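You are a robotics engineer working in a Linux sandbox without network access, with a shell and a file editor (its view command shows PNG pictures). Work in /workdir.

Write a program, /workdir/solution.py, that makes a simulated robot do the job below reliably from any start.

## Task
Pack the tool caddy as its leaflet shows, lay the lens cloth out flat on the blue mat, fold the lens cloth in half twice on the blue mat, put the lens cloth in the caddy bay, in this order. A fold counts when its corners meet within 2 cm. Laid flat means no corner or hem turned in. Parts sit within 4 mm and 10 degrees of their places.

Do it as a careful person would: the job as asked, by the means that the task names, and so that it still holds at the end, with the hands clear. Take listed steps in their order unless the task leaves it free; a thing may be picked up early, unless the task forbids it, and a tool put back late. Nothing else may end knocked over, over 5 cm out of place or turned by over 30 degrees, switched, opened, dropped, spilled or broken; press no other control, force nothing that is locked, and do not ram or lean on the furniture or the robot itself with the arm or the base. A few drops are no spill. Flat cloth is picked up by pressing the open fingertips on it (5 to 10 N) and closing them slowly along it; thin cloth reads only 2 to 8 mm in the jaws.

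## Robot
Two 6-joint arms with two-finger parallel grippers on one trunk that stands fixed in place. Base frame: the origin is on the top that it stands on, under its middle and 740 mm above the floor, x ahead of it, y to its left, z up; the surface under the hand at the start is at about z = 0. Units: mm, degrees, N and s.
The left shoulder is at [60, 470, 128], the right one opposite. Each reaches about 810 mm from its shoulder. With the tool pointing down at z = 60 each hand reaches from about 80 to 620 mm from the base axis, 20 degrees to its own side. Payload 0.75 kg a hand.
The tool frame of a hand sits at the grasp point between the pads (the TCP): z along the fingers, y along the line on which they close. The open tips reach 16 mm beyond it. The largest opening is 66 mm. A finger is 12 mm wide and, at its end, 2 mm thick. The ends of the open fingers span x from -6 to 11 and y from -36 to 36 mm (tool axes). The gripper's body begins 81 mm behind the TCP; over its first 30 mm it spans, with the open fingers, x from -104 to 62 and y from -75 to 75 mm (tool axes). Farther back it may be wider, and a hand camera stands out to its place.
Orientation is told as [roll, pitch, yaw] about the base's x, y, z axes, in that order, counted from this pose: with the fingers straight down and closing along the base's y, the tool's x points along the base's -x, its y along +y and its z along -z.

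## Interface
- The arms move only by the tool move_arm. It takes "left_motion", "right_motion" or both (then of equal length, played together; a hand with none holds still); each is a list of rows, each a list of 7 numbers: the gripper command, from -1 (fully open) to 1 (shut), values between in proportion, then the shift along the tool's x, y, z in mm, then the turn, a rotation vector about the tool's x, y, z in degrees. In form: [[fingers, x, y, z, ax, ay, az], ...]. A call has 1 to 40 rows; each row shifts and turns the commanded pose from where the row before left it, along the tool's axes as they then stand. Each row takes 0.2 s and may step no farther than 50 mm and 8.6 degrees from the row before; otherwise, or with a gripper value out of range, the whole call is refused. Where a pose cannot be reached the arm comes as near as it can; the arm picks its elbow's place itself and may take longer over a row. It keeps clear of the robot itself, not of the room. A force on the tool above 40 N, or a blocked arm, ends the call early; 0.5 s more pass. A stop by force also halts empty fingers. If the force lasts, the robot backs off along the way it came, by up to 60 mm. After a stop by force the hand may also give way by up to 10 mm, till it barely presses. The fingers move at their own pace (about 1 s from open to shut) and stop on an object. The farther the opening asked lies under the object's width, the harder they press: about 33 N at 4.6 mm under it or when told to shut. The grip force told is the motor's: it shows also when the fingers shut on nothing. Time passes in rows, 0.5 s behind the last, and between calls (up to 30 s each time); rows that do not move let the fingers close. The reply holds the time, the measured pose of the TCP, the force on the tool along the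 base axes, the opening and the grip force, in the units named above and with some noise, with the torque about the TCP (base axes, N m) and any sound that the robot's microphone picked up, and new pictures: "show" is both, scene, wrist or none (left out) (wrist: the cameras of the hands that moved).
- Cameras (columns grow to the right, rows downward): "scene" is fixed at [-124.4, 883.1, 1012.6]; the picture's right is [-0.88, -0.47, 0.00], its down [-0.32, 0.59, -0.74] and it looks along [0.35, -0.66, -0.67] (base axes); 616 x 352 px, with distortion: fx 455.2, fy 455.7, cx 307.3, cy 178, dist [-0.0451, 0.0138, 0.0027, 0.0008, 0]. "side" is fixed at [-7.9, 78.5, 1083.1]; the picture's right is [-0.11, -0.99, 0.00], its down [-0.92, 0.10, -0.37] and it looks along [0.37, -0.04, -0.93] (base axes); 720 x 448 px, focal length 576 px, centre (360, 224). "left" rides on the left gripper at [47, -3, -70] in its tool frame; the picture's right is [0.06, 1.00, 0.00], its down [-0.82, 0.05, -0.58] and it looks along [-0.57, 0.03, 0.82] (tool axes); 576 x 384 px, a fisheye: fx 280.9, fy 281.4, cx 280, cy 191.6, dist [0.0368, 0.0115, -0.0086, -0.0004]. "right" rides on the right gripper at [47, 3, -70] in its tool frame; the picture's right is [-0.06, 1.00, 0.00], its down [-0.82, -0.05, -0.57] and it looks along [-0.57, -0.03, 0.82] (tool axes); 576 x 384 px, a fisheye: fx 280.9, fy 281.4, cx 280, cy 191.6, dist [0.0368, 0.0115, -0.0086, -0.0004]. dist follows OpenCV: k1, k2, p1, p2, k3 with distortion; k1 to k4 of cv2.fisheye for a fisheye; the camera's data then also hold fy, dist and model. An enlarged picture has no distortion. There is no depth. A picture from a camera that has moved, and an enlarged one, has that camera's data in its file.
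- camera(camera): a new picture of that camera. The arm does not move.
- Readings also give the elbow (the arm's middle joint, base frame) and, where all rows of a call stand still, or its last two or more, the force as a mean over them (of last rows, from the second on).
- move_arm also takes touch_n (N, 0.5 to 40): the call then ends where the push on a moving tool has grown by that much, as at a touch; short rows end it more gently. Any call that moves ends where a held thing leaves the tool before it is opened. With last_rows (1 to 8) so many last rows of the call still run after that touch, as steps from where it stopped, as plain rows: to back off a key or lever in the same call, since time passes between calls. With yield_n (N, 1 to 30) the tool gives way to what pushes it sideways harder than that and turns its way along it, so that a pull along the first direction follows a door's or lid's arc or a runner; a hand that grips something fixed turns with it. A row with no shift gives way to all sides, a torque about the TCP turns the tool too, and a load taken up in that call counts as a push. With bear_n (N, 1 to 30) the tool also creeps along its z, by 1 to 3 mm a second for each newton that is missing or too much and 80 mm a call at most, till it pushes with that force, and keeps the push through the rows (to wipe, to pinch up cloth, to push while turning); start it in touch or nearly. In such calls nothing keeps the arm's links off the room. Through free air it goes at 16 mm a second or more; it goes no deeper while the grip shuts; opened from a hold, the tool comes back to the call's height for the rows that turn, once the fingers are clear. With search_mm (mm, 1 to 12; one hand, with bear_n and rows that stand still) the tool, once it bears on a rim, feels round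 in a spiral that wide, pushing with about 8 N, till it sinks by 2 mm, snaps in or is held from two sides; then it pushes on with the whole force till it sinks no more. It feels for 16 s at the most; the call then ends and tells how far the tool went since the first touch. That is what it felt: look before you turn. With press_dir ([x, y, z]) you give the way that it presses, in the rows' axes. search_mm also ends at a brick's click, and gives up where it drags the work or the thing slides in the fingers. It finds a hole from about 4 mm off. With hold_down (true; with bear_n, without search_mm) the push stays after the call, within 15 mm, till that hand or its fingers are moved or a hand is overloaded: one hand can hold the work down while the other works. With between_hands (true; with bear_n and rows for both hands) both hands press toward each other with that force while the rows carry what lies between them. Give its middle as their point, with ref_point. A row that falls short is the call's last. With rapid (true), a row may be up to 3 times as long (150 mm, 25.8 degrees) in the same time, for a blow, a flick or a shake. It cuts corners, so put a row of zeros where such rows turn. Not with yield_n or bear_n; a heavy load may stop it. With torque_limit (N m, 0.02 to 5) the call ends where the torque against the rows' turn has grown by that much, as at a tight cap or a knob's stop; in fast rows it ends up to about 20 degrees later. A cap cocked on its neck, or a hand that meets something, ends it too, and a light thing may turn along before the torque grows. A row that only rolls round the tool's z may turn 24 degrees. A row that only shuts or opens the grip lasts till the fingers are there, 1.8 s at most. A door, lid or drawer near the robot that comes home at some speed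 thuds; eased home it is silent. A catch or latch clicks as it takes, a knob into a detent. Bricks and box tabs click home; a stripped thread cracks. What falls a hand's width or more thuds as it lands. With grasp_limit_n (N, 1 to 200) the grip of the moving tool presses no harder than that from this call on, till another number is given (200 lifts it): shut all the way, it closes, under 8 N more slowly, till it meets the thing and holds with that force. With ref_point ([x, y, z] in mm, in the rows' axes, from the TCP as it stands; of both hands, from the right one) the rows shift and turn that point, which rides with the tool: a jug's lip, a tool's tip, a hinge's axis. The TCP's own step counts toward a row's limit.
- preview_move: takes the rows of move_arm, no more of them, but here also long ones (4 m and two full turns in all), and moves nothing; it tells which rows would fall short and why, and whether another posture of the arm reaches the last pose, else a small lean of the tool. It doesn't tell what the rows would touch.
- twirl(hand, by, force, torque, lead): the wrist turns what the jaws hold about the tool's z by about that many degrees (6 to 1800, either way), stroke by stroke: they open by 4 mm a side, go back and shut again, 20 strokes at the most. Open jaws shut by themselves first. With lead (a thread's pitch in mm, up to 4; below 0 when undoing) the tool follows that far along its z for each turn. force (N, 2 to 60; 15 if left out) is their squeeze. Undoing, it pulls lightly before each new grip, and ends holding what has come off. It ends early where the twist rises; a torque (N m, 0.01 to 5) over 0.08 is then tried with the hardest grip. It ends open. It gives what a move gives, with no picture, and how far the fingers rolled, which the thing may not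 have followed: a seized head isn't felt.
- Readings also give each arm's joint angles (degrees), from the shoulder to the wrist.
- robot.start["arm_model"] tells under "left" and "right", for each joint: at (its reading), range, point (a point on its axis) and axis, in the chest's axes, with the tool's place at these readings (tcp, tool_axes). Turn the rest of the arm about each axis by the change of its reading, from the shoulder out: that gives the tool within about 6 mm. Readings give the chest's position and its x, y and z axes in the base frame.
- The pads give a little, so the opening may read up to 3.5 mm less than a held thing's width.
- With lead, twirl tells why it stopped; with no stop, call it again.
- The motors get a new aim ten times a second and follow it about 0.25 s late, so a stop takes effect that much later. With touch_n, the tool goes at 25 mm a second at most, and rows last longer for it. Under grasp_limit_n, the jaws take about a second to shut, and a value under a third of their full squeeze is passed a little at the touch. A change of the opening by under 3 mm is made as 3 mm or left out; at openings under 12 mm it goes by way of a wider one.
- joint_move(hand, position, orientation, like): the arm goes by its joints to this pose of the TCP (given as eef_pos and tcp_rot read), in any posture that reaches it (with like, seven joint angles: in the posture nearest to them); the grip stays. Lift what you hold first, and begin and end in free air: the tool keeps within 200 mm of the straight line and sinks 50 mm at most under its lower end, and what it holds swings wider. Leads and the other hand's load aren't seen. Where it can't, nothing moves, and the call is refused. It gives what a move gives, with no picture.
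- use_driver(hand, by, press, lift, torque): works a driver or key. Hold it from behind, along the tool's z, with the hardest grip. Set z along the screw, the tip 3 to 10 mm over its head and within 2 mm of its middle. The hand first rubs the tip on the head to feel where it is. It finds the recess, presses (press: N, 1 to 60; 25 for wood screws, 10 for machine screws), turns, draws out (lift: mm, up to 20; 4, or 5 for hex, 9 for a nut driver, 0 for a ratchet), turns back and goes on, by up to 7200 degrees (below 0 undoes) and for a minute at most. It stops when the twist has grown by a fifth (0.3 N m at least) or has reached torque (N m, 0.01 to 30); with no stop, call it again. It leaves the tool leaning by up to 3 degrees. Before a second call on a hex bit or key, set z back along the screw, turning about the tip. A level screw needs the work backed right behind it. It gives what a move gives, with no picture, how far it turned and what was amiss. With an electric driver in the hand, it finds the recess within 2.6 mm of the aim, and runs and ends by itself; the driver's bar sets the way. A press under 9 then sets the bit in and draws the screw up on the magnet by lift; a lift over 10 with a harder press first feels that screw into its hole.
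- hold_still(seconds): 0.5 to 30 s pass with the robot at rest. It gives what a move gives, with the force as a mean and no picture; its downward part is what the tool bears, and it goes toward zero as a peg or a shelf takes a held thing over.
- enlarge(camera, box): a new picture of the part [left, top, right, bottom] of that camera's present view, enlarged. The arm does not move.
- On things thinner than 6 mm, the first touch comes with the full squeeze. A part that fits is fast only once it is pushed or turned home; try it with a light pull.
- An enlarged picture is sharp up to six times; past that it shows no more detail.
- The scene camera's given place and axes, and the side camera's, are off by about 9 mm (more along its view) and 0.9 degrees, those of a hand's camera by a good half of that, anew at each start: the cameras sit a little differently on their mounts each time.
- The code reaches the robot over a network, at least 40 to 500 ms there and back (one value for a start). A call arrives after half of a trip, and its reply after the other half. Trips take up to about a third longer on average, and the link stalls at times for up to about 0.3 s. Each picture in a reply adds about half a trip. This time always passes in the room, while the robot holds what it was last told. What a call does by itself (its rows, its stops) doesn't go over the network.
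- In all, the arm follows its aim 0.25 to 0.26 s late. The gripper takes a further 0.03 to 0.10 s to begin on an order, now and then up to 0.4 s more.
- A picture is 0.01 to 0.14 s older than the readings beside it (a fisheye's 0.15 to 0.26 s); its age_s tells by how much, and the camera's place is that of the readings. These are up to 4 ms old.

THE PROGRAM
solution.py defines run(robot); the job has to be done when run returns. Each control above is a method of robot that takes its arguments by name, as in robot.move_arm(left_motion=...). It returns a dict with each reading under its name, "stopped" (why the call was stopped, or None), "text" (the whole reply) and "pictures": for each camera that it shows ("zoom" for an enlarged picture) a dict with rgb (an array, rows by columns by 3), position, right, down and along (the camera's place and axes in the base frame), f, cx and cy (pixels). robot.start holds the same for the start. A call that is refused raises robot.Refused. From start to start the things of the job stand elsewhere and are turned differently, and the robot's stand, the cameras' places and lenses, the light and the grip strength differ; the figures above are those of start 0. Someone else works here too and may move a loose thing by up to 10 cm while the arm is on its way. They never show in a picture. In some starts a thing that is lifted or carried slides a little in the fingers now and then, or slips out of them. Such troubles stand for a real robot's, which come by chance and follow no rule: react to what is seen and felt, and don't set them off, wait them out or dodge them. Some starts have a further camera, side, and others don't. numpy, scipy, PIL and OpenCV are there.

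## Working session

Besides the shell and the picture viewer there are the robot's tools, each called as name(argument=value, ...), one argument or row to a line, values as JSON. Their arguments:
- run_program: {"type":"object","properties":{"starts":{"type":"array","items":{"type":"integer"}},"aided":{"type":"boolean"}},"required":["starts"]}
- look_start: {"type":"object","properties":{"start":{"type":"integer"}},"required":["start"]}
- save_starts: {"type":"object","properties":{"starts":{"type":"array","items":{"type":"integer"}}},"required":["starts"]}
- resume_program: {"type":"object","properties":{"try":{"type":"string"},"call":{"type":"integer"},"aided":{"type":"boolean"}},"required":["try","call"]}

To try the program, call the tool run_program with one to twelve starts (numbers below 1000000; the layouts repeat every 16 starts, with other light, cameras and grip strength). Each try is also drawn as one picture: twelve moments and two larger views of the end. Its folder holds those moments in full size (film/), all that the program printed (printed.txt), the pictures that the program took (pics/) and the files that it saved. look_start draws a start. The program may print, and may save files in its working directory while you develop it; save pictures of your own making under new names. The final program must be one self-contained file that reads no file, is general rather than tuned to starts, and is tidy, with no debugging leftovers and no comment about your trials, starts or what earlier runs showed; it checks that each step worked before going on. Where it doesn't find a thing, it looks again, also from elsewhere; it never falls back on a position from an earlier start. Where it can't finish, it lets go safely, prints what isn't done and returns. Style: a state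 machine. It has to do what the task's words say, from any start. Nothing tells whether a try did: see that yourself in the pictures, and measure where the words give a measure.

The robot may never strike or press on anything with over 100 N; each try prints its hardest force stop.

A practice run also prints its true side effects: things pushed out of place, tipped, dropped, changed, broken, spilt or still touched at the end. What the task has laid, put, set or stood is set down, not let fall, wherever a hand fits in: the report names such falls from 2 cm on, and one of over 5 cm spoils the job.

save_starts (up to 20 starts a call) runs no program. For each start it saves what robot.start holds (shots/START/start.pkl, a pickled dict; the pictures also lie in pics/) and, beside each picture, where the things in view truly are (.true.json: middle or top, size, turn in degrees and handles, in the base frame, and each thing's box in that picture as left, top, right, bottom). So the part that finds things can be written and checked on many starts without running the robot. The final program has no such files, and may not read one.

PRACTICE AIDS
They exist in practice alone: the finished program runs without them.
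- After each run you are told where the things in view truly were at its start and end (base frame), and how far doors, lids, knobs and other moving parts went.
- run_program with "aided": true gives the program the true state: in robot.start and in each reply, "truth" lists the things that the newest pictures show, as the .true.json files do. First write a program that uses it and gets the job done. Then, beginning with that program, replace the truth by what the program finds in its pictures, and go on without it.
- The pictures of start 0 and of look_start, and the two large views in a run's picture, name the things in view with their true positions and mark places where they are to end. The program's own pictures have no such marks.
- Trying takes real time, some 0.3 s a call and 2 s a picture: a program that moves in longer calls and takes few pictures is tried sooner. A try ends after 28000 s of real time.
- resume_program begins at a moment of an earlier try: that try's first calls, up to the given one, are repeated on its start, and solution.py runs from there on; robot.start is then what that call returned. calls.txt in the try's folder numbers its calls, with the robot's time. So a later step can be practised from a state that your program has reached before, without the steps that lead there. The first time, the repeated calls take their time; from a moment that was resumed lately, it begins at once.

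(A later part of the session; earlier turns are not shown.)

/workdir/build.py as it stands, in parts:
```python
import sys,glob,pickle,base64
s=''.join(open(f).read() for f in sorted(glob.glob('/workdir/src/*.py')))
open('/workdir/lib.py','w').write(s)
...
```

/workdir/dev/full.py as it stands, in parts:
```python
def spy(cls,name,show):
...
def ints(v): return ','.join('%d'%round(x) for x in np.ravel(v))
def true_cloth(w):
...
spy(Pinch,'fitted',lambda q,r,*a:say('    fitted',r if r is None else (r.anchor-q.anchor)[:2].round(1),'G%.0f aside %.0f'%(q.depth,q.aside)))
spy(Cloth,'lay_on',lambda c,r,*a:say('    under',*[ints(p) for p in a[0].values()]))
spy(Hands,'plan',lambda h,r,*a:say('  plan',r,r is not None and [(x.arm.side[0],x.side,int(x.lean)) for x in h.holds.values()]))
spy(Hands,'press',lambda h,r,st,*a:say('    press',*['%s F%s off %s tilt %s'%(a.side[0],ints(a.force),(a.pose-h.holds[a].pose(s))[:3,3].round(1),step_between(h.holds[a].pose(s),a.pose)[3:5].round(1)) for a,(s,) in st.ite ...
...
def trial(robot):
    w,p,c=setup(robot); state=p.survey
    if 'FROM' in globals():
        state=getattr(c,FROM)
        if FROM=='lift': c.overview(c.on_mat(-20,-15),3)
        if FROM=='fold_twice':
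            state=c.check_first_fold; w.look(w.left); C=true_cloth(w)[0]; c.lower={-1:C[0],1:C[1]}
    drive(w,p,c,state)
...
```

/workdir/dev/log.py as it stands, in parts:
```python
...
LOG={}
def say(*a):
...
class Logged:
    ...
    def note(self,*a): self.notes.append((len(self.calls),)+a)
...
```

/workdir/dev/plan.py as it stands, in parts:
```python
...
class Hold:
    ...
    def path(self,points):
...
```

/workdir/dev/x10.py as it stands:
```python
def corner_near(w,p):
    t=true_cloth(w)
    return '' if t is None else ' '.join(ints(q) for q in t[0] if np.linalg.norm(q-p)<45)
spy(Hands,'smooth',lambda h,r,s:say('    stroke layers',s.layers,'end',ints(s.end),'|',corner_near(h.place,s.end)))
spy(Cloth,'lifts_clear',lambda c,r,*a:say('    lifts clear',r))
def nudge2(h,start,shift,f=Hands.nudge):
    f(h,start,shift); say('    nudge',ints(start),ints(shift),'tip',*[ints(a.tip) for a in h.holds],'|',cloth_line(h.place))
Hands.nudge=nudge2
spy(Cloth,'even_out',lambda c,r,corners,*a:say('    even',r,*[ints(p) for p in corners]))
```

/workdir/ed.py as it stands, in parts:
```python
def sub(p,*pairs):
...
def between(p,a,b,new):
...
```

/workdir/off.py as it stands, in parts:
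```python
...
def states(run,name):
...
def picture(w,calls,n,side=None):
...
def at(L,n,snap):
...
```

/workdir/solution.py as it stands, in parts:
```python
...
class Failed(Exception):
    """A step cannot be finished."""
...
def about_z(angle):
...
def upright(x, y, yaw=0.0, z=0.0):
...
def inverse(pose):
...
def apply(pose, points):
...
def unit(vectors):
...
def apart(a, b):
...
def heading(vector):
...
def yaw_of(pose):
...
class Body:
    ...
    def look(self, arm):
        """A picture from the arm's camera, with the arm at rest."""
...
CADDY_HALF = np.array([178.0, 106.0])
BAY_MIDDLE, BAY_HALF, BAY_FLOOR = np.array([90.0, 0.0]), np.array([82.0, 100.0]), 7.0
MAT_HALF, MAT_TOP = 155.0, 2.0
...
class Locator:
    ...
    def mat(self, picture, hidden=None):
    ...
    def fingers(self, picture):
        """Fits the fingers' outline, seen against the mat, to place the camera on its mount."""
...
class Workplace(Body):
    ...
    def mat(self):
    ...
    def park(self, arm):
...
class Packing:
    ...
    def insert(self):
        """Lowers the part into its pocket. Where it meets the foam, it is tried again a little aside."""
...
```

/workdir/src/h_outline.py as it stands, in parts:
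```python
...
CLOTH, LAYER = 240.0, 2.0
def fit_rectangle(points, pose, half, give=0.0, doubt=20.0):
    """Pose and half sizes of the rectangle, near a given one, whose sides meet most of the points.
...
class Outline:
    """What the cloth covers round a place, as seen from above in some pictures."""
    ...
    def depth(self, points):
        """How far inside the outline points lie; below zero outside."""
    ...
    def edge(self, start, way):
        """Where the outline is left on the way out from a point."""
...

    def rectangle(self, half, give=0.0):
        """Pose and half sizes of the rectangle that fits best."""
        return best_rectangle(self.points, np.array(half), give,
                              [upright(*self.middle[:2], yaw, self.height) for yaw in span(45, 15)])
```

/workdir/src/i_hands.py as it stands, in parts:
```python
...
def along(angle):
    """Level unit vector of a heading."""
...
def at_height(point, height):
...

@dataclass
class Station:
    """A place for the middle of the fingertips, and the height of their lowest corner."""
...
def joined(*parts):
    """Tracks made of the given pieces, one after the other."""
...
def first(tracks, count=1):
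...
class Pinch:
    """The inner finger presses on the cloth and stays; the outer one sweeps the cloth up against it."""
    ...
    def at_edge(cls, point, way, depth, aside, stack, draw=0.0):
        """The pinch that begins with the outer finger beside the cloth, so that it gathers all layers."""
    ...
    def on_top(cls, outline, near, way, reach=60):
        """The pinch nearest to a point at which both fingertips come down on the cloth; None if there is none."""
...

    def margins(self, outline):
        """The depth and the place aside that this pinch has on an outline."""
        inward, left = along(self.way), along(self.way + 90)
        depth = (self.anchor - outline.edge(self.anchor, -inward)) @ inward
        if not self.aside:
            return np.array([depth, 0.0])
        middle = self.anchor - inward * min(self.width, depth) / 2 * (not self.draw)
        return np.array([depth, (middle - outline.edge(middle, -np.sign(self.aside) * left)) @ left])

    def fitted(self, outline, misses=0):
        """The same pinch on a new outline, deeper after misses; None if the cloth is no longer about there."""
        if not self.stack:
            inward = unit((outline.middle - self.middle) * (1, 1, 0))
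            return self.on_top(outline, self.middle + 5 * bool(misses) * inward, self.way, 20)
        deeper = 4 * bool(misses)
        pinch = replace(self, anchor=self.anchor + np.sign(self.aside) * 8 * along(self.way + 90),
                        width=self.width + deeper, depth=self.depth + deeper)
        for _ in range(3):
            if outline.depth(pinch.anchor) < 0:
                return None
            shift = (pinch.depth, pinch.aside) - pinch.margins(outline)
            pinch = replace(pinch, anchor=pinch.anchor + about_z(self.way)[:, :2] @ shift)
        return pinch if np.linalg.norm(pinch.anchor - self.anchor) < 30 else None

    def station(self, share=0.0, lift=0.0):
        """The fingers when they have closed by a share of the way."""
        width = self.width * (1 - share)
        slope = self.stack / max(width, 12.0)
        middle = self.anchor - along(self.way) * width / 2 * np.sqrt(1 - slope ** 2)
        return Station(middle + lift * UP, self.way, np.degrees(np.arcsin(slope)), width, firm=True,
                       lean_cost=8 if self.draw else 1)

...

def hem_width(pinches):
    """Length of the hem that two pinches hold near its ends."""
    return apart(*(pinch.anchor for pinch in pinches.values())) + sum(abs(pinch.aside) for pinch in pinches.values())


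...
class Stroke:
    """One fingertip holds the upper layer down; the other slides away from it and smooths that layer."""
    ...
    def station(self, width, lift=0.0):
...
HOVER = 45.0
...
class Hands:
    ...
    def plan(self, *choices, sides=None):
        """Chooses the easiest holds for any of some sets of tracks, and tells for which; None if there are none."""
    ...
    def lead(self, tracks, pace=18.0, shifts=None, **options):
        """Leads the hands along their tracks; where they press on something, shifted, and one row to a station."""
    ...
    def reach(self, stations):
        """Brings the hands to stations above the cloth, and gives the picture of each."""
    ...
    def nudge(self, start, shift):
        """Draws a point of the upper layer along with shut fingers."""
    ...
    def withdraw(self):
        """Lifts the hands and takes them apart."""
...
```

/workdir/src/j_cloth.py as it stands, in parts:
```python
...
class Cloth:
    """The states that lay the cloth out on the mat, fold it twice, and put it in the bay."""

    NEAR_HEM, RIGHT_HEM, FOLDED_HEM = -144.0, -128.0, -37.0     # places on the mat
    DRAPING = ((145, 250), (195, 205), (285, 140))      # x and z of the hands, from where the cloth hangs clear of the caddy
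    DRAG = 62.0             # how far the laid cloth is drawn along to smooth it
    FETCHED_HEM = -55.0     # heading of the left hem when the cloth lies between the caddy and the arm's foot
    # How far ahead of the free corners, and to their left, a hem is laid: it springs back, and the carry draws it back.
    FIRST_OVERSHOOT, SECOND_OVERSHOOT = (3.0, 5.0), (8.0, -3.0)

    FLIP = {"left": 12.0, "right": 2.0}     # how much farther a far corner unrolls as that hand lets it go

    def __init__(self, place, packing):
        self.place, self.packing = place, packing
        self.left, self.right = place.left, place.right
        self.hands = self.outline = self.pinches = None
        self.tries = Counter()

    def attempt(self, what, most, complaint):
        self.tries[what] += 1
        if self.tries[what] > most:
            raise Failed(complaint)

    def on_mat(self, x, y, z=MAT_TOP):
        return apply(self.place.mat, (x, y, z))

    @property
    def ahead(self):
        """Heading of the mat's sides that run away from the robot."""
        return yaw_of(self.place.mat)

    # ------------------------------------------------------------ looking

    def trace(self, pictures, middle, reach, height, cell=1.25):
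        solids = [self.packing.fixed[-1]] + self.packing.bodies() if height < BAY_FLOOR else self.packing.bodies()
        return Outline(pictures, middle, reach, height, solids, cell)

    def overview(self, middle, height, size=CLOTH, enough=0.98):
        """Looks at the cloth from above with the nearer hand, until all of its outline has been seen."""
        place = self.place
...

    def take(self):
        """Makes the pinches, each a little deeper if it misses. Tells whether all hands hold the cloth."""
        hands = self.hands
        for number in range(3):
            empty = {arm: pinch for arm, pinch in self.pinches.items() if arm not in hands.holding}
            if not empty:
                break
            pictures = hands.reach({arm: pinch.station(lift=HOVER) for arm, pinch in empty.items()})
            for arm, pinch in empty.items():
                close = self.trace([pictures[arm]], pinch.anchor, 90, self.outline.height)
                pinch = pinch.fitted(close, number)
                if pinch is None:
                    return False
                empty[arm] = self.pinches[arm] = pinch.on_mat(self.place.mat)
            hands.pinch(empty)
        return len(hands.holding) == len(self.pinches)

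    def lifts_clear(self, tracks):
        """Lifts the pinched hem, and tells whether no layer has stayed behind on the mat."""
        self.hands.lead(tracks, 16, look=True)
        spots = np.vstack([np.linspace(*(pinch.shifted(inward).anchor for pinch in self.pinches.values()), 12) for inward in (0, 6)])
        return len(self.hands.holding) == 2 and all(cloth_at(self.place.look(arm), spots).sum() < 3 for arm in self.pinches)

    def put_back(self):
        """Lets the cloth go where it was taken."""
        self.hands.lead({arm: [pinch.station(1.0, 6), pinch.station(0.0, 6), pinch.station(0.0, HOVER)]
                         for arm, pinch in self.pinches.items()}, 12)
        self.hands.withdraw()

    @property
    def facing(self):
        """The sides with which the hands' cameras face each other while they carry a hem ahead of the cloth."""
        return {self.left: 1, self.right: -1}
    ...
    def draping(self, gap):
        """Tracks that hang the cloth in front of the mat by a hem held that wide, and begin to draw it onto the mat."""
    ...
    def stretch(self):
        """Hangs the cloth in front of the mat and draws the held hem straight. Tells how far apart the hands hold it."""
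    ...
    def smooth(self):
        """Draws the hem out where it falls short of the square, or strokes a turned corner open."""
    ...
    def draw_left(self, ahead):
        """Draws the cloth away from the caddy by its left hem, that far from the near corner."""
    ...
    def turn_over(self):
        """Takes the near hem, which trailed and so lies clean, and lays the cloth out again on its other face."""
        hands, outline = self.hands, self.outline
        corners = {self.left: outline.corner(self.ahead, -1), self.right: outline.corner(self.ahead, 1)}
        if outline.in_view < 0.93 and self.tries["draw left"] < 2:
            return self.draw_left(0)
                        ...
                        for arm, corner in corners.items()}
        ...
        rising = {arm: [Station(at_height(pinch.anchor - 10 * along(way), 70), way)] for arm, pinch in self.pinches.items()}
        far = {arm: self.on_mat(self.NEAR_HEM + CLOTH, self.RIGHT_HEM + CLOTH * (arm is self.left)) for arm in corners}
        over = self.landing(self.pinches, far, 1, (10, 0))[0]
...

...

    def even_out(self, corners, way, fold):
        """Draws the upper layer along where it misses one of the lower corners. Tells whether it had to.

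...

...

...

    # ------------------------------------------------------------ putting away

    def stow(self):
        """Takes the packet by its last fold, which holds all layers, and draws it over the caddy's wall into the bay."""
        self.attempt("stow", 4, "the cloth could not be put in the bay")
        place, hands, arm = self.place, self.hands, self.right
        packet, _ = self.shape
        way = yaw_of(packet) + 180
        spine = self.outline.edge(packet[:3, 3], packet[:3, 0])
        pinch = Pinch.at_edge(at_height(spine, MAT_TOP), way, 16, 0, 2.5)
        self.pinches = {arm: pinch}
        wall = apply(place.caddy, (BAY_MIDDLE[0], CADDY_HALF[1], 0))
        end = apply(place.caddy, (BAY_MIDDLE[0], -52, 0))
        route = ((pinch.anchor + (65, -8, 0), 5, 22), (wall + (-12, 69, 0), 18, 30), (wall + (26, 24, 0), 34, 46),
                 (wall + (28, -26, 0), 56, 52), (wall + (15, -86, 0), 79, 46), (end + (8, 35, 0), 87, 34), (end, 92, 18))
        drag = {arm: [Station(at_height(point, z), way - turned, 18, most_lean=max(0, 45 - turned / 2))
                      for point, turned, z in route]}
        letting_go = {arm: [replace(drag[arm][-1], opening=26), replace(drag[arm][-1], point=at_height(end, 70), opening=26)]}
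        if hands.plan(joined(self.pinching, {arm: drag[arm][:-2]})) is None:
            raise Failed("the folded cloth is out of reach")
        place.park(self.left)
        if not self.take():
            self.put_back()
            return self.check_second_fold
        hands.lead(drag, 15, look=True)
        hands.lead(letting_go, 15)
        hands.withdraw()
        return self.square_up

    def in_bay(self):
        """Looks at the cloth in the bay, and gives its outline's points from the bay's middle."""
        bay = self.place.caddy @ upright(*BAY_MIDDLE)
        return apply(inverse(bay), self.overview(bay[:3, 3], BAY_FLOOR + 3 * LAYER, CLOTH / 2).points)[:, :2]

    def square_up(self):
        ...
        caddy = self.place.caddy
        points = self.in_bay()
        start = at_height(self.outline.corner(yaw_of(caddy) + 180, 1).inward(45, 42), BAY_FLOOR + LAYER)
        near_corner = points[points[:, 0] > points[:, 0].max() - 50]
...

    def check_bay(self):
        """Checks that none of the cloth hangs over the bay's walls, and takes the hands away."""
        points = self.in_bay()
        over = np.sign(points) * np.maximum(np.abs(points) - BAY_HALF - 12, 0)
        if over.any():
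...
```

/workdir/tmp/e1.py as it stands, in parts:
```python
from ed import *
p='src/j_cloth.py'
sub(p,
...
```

```bash
cd /workdir && cp -r src src_046 && cat > tmp/e2.py <<'E'
from ed import *
p='src/h_outline.py'
sub(p,("""    def rectangle(self, half, give=0.0):""",'''    def matches(self, later, near):
        """Whether a later outline is about the same near a point."""
        points = later.points[np.linalg.norm(later.points - near, axis=1) < 60]
        return len(points) > 10 and np.median(np.abs(self.depth(points))) < 9

    def hem(self, guess):
        """Pose of the middle of the whole hem that lies near a guessed one, with x pointing outward."""
        points = self.points[np.abs(apply(inverse(guess), self.points)[:, 0]) < 60]
        inward = upright(-CLOTH / 2, 0)
        return fit_rectangle(points, guess @ inward, np.full(2, CLOTH / 2), doubt=6)[0] @ inverse(inward)

    def rectangle(self, half, give=0.0):'''))
p='src/i_hands.py'
between(p,"    def fitted(self, outline, misses=0):","    def station(self, share=0.0, lift=0.0):",'''    def fitted(self, outline, deeper=0.0):
        """The same pinch, set at its depth and its place aside on an outline."""
        pinch = replace(self, anchor=self.anchor + np.sign(self.aside) * 8 * along(self.way + 90),
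                        width=self.width + deeper, depth=self.depth + deeper)
        for _ in range(3):
            shift = (pinch.depth, pinch.aside) - pinch.margins(outline)
            pinch = replace(pinch, anchor=pinch.anchor + about_z(self.way)[:, :2] @ shift)
        return pinch if np.linalg.norm(pinch.anchor - self.anchor) < 20 else self

''')
between(p,"def hem_width(pinches):","@dataclass\nclass Stroke","")
p='src/j_cloth.py'
between(p,"    # How far ahead of the free corners","    def __init__",'''    FIRST_OVERSHOOT, SECOND_OVERSHOOT = 8.5, 8.0     # how far beyond the free hem a hem is laid: it springs back

''')
sub(p,("        self.hands = self.outline = self.pinches = None\n","""        self.hands = self.outline = self.pinches = None
        self.ways = self.left_stub = None       # how the hands carry a hem, and how much of it is left of the left one
        self.shape = self.lower = None          # the rectangle that the cloth covers, and the hem that a fold is laid on
        self.flaw = self.lacking = None         # where the laid cloth falls short of its square, and by how much
"""))
between(p,"    def take(self):","    def lifts_clear",'''    def refitted(self, pinch, picture, misses):
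        """The pinch as it is to be made, given a picture from above it; None if the cloth is no longer about there."""
        close = self.trace([picture], pinch.anchor, 90, self.outline.height)
        if not pinch.stack:
            inward = unit((close.middle - pinch.middle) * (1, 1, 0))
            return Pinch.on_top(close, pinch.middle + 5 * bool(misses) * inward, pinch.way, 20)
        if self.outline.matches(close, pinch.anchor):
            return pinch.fitted(self.outline, 4 * bool(misses)).on_mat(self.place.mat)
        return None

    def take(self, attempts=3):
        """Makes the pinches, each a little deeper if it misses. Tells whether all hands hold the cloth."""
        hands = self.hands
        for misses in range(attempts):
            empty = {arm: pinch for arm, pinch in self.pinches.items() if arm not in hands.holding}
            if not empty:
                break
            pictures = hands.reach({arm: pinch.station(lift=HOVER) for arm, pinch in empty.items()})
            empty = {arm: self.refitted(pinch, pictures[arm], misses) for arm, pinch in empty.items()}
            if None in empty.values():
                return False
            self.pinches.update(empty)
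            hands.pinch(empty)
        return len(hands.holding) == len(self.pinches)

''')
between(p,"    def put_back(self):","    @property\n    def facing",'''    def put_back(self):
        """Lets the cloth go where it was taken."""
        tracks = {arm: [pinch.station(1.0, 6), pinch.station(0.0, 6), pinch.station(0.0, HOVER)]
                  for arm, pinch in self.pinches.items() if arm in self.hands.holding}
        if tracks:
            self.hands.lead(tracks, 12)
        self.hands.withdraw()

''')
between(p,"        far = {arm: self.on_mat(self.NEAR_HEM + CLOTH,","    def even_out",'''        hem = self.place.mat @ upright(self.NEAR_HEM + CLOTH + 10, self.RIGHT_HEM + CLOTH - 12)
        over = self.landing(self.pinches, hem, {self.left: 0, self.right: 24 - CLOTH}, 1)[0]
        if hands.plan(joined(self.pinching, rising, self.draping(CLOTH - 28), over)) is None:
            return self.draw_left(0)
        self.attempt("turn over", 5, "the cloth could not be laid out flat")
        self.tries["smooth"] = 0
        if not self.take():
            self.put_back()
            return self.draw_left(0)
        hands.lead(rising, 16)
        gap = self.stretch()
        places = {self.left: 0, self.right: -gap}
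        hands.lead(joined(self.draping(gap), first(self.landing(self.pinches, hem, places, 1)[0], 2)), 22)
        self.lay_on(hem, places, 1)
        return self.inspect

    # ------------------------------------------------------------ folding

    def landing(self, pinches, hem, places, layers):
        """Tracks that lay the pinched hem down and let it go, and strokes that smooth it where it was held.

        It is to lie along the y axis of a pose, with the hands at their places on that axis. A fold comes in low,
        so that its last stretch draws it taut.
        """
        way, low, roll = yaw_of(hem), 7 + 2 * layers, 3 * layers
        carry = ((-100, 78), (-70, 50), (-34, low + 7)) if layers > 1 else ((-90, 85), (-58, 64), (-20, low + 19))
        steps = [(ahead, z, roll, 0) for ahead, z in carry]
        steps += [(0, low, roll, 0), (11, low, 20, 22), (16, low + 5, 20, 28), (16, HOVER, 10, 28)]
        tracks = {arm: [Station(at_height(apply(hem, (ahead - pinch.held, places[arm], 0)), z), way, *fingers, most_lean=28)
                        for ahead, z, *fingers in steps] for arm, pinch in pinches.items()}
        return tracks, {arm: Stroke(at_height(apply(hem, (0, places[arm], 0)), MAT_TOP), way, layers) for arm in pinches}

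    def lay_on(self, hem, places, layers, creased=None):
        """Lays down the hem that the hands carry, and smooths its ends, but for a creased one."""
        hands = self.hands
        tracks, strokes = self.landing(self.pinches, hem, places, layers)
        hands.lead({arm: track[2:4] for arm, track in tracks.items()}, 14, look=True)
        hands.lead({arm: track[4:] for arm, track in tracks.items()}, 8, look=True)
        hands.withdraw()
        for arm, stroke in strokes.items():
            if arm is not creased:
                hands.smooth(stroke)
        hands.withdraw()

    @staticmethod
    def mirrored(pinches, hem):
        """The places on the free hem that lie straight across from the pinches; any others would skew the fold."""
        return {arm: apply(inverse(hem), pinch.anchor)[1] for arm, pinch in pinches.items()}

    def fold_once(self):
        """Takes the right hem by its corners, draws the cloth toward the caddy, and folds it over to the left."""
        self.attempt("fold once", 4, "the cloth could not be folded")
        hands, outline = self.hands, self.outline
        way = yaw_of(self.shape[0]) + 90
        fitted = outline.hem(self.shape[0] @ upright(0, CLOTH / 2, 90))
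        hem = upright(*fitted[:2, 3], way)
        goal = self.place.mat @ upright(self.NEAR_HEM + CLOTH / 2, self.FOLDED_HEM, 90)
        choices = []
        for arms in itertools.permutations((self.left, self.right)):
            pinches = {arm: Pinch.at_edge(at_height(outline.corner(way, side).point, MAT_TOP), way, 28, 12 * side, 1.5)
                       for arm, side in zip(arms, (-1, 1))}
            pull = {arm: [Station(at_height(pinch.anchor - 10 * along(way), 55), way),
                          Station(at_height(apply(goal @ upright(22, 0) @ inverse(hem), pinch.anchor), 90), yaw_of(goal))]
                    for arm, pinch in pinches.items()}
            over = self.landing(pinches, goal @ upright(24, 0), self.mirrored(pinches, hem), 2)[0]
            choices.append((joined({arm: pinch.stations for arm, pinch in pinches.items()}, pull, over), pinches, pull))
        number = hands.plan(*(choice[0] for choice in choices))
        if number is None:
            return self.draw_left(CLOTH / 2)
        _, self.pinches, pull = choices[number]
        if not self.take():
            self.put_back()
            return self.inspect
        places = self.mirrored(self.pinches, hem)
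        hands.lead(joined(pull, first(self.landing(self.pinches, goal, places, 2)[0], 2)), 16, look=True)
        seen = self.trace([self.place.look(arm) for arm in self.pinches], goal[:3, 3], 190, outline.height)
        self.lower = seen.hem(goal @ upright(11, 0)) @ inverse(fitted) @ hem
        # The less the cloth has followed, the less of it is held in the fingers.
        lag = apply(inverse(goal), self.lower[:3, 3])[0]
        self.lay_on(self.lower @ upright(self.FIRST_OVERSHOOT + lag / 2, 0), places, 2)
        return self.check_first_fold

''')
between(p,"    def even_out","    # ------------------------------------------------------------ putting away",'''    def worst_miss(self, length):
        """A spot near that end of the folded hem which misses the lower hem most, and by how much it does.

        A layer that overshoots shows in the outline; one that falls short leaves the lower layer too long.
        """
        outline, ahead, ends = self.outline, self.lower[:3, 0], []
        for side in (-1, 1):
            corner, outward = apply(self.lower, (0, side * length / 2, 0)), side * self.lower[:3, 1]
            inside = corner - 24 * ahead - 18 * outward
            hem, crease = outline.edge(inside, ahead), outline.edge(inside, -ahead)
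            beyond = (hem - corner) @ ahead
            if beyond < 5:
                beyond = min(0.0, CLOTH - 2 - 2 * apart(hem, crease))
            ends.append((inside, beyond * ahead + max(0.0, (outline.edge(inside, outward) - corner) @ outward - 2) * outward))
        return max(ends, key=lambda end: np.linalg.norm(end[1]))

    def check_first_fold(self):
        """Checks that the corners meet, and draws the upper layer along where they do not."""
        outline = self.overview(self.on_mat(self.NEAR_HEM + CLOTH / 2, self.FOLDED_HEM - CLOTH / 4), MAT_TOP + LAYER)
        self.shape = outline.rectangle((CLOTH / 2, CLOTH / 4), give=10)
        spot, miss = self.worst_miss(CLOTH)
        if np.linalg.norm(miss) < (14 if self.tries["even out"] < 3 else 26):
            return self.fold_twice
        self.attempt("even out", 5, "the corners of the cloth's first fold do not meet")
        self.hands.nudge(outline.inside(at_height(spot + miss, outline.height), 14), -miss)
        return self.check_first_fold

    def fold_twice(self):
        """Takes both layers at the far end and folds them over to the near end, crease on crease."""
        self.attempt("fold twice", 4, "the cloth could not be folded a second time")
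        hands, outline = self.hands, self.outline
        strip = self.shape[0]
        way = heading(np.subtract(*(outline.edge(apply(strip, (x, 0, 0)), -strip[:3, 1]) for x in (-90, 90))))
        hem = upright(*outline.edge(strip[:3, 3], along(way))[:2], way)
        corners = {arm: at_height(outline.corner(way, side).point, MAT_TOP) for arm, side in self.facing.items()}
        for aside, stack in itertools.product((32, 26, 18), (1.5, 0.3)):
            self.pinches = {self.left: Pinch.at_edge(corners[self.left], way, 25, aside, 2.4, 6),
                            self.right: Pinch.at_edge(corners[self.right], way, 28, -10, stack)}
            rising = {arm: [Station(at_height(pinch.anchor + ahead * along(way), z), way, 10) for ahead, z in ((22, 40), (60, 74))]
                      for arm, pinch in self.pinches.items()}
            over = self.landing(self.pinches, hem @ upright(self.SECOND_OVERSHOOT, 0), self.mirrored(self.pinches, hem), 4)[0]
            if hands.plan(joined(self.pinching, rising, over)) is not None:
                break
        else:
            raise Failed("the folded cloth's far end is out of reach")
        if not self.take() or not self.lifts_clear(first(rising)):
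            self.put_back()
            return self.check_first_fold
        hands.lead(joined({arm: track[1:] for arm, track in rising.items()}, first(over, 2)), 16)
        self.lower = hem
        self.lay_on(hem @ upright(self.SECOND_OVERSHOOT, 0), self.mirrored(self.pinches, hem), 4, creased=self.right)
        return self.check_second_fold

    def check_second_fold(self):
        middle = apply(self.lower, (-CLOTH / 4, 0, 0))
        self.shape = self.overview(middle, MAT_TOP + 2 * LAYER, CLOTH / 2).rectangle((CLOTH / 4, CLOTH / 4), give=10)
        if not self.tries["stow"] and np.linalg.norm(self.worst_miss(CLOTH / 2)[1]) > 40:
            raise Failed("the corners of the cloth's second fold do not meet")
        return self.stow

''')
between(p,"    def stow(self):","    def check_bay",'''    def stow(self):
        """Takes the packet by its last fold, which holds all layers, and draws it over the caddy's wall into the bay."""
        self.attempt("stow", 5, "the cloth could not be put in the bay")
        place, hands, arm = self.place, self.hands, self.right
        packet, _ = self.shape
        way = yaw_of(packet) + 180
        spine = self.outline.edge(packet[:3, 3], packet[:3, 0])
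        pinch = Pinch.at_edge(at_height(spine, MAT_TOP), way, 18 + 2 * self.tries["stow"], 0, 2.5)
        self.pinches = {arm: pinch}
        wall = apply(place.caddy, (BAY_MIDDLE[0], CADDY_HALF[1], 0))
        end = apply(place.caddy, (BAY_MIDDLE[0], -48, 0))
        route = ((pinch.anchor + (65, -8, 0), 5, 22), (wall + (-12, 69, 0), 18, 30), (wall + (26, 24, 0), 34, 46),
                 (wall + (28, -26, 0), 56, 52), (wall + (15, -86, 0), 79, 46), (end + (8, 35, 0), 87, 34), (end, 92, 18))
        drag = {arm: [Station(at_height(point, z), way - turned, 18, most_lean=max(0, 45 - turned / 2))
                      for point, turned, z in route]}
        letting_go = {arm: [replace(drag[arm][-1], opening=26), replace(drag[arm][-1], point=at_height(end, 70), opening=26)]}
        if hands.plan(joined(self.pinching, {arm: drag[arm][:-2]})) is None:
            raise Failed("the folded cloth is out of reach")
        place.park(self.left)
        # A thin reading means that only the outer layer is held, which the carry would draw off the others.
        if not self.take(1) or (arm.opening < 2.3 and self.tries["stow"] < 3):
            self.put_back()
            return self.check_second_fold
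        hands.lead(drag, 15, look=True)
        hands.lead(letting_go, 15)
        hands.withdraw()
        return self.check_bay

''')
sub(p,("""        points = self.in_bay()
""","""        bay = self.place.caddy @ upright(*BAY_MIDDLE)
        points = apply(inverse(bay), self.overview(bay[:3, 3], BAY_FLOOR + 3 * LAYER, CLOTH / 2).points)[:, :2]
"""),("np.abs(points) - BAY_HALF - 12","np.abs(points) - BAY_HALF - 8"))
sub('src/i_hands.py',("""    def margins(self, outline):""",'''    @property
    def held(self):
        """How much cloth lies between the fingertips and the hem."""
        return self.depth + 0.7 * self.draw

    def margins(self, outline):'''))
E
PYTHONPATH=. python3 tmp/e2.py && sed -i "/even_out/d" dev/x10.py && cat >> dev/x10.py <<'E'
spy(Cloth,'worst_miss',lambda c,r,*a:say('    miss',ints(r[1]),'at',ints(r[0]),'lower',ints(c.lower[:2,3]),'%.1f'%yaw_of(c.lower)))
E
python3 - <<'E'
import sys; sys.path.insert(0,'/workdir')
from ed import *
sub('/workdir/dev/full.py',("spy(Cloth,'lay_on',lambda c,r,*a:say('    under',*[ints(p) for p in a[0].values()]))\n",""),
("c.lower={-1:C[0],1:C[1]}","c.lower=upright(*(C[0]+C[1])[:2]/2,heading(C[1]-C[0])+90)"))
E
python3 build.py dev/log.py dev/why.py dev/full.py dev/x10.py && cat > tmp/hemtest.py <<'E'
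import sys,glob,re,numpy as np
sys.path.insert(0,'.')
import off,pic,solution as S
from solution import *
for d in sorted(glob.glob('runs/046_*')):
    L,sts=off.states(d,'fold_once'); n,snap=sts[-1]; calls=L[1]
    txt=[l for l in open(d+'/say.txt') if 'why' not in l]; i=[k for k,l in enumerate(txt) if '>> fold_once' in l][-1]
    j=next(k for k in range(i,len(txt)) if ' pinch ' in txt[k]); look=int(txt[j+1][1:4])
    w,p,c=off.at(L,n,snap); o=Outline.__new__(Outline); note=[x for x in L[2] if x[1]=='outline' and x[0]<=n][-1]
    o.points=note[2].astype(float); o.height=3; o.middle=o.points.mean(0); C0=note[3][0]
    sq=o.rectangle((121,121))[0]; way=yaw_of(sq)+90; fitted=o.hem(sq@upright(0,120,90)); hem=upright(*fitted[:2,3],way)
    goal=w.mat@upright(c.NEAR_HEM+120,c.FOLDED_HEM,90)
    seen=c.trace([off.picture(w,calls,look,s) for s in ('left','right')],goal[:3,3],190,3)
    motion=seen.hem(goal@upright(11,0))@inverse(fitted)
    S.LOG['robot'].calls=calls[:look]; C1=S.true_cloth(w)[0]; k=np.argsort(-C0[:,1])[:2]; k=k[np.argsort(C0[k,0])]
    print(d[-2:],'err',*[(apply(motion,C0[q])-C1[q])[:2].round(0) for q in k],'lag %.0f'%apply(inverse(goal),(motion@hem)[:3,3])[0],'x %.0f'%-apply(inverse(goal),(motion@hem)[:3,3])[1],'yaw %.1f -> %.1f'%(way-90,yaw_of(motion@hem)-90),'hem-square %.1f'%(yaw_of(fitted)-way))
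E
python3 tmp/hemtest.py
```

```text
68 err [1. 5.] [ 5. -1.] lag 14 x 16 yaw 0.3 -> -5.6 hem-square -0.9
69 err [2. 7.] [1. 1.] lag 9 x -6 yaw 4.8 -> 0.1 hem-square -1.0
70 err [2. 3.] [4. 0.] lag 9 x -8 yaw 2.2 -> -1.1 hem-square -1.1
71 err [-2.  1.] [ 2. -0.] lag 10 x -5 yaw -0.8 -> -0.5 hem-square -1.0
72 err [-3.  2.] [0. 1.] lag 8 x -12 yaw 2.4 -> -1.1 hem-square -0.5
73 err [-2.  6.] [2. 0.] lag 8 x -8 yaw -0.3 -> -0.8 hem-square -0.7
74 err [0. 6.] [4. 0.] lag 11 x -20 yaw 1.3 -> 1.5 hem-square -1.4
75 err [3. 3.] [ 9. -2.] lag 14 x -5 yaw -0.1 -> -1.4 hem-square -1.4
76 err [5. 6.] [5. 5.] lag 10 x 3 yaw -0.6 -> -2.2 hem-square 3.2
77 err [-2.  5.] [0. 3.] lag 9 x -6 yaw -6.5 -> 1.5 hem-square -0.5
78 err [-1.  4.] [2. 0.] lag 10 x -11 yaw -3.5 -> 0.9 hem-square -0.6
79 err [2. 4.] [ 4. -0.] lag 8 x -0 yaw 1.8 -> -2.8 hem-square -0.6
```

```bash
cd /workdir && ls && wc -l src/*.py
```

```text
aik.py
ba.py
ba2.py
ba3.py
build.py
calls.py
cover.py
crops.py
dev
dry10.py
dryc.py
dryp.py
ed.py
err.py
f2.py
fake.py
fing.py
fingfit.py
flat.py
fric.py
fric2.py
fric3.py
fric4.py
geo.py
go.sh
hdata.py
hev.py
kin.py
lay.py
lib.py
m.py
mont.py
off.py
pdata.py
pic.py
pics
res.py
runs
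shots
solution.py
src
src_036
src_046
start0
t_cal.py
tmp
tune.py
tv.py
tv2.py
z.py
zc.py
   210 src/a_geometry.py
   216 src/b_vision.py
   450 src/c_robot.py
   231 src/d_fixtures.py
   179 src/e_parts.py
   111 src/f_workplace.py
   511 src/g_packing.py
   131 src/h_outline.py
   335 src/i_hands.py
   467 src/j_cloth.py
    26 src/k_main.py
  2867 total
```

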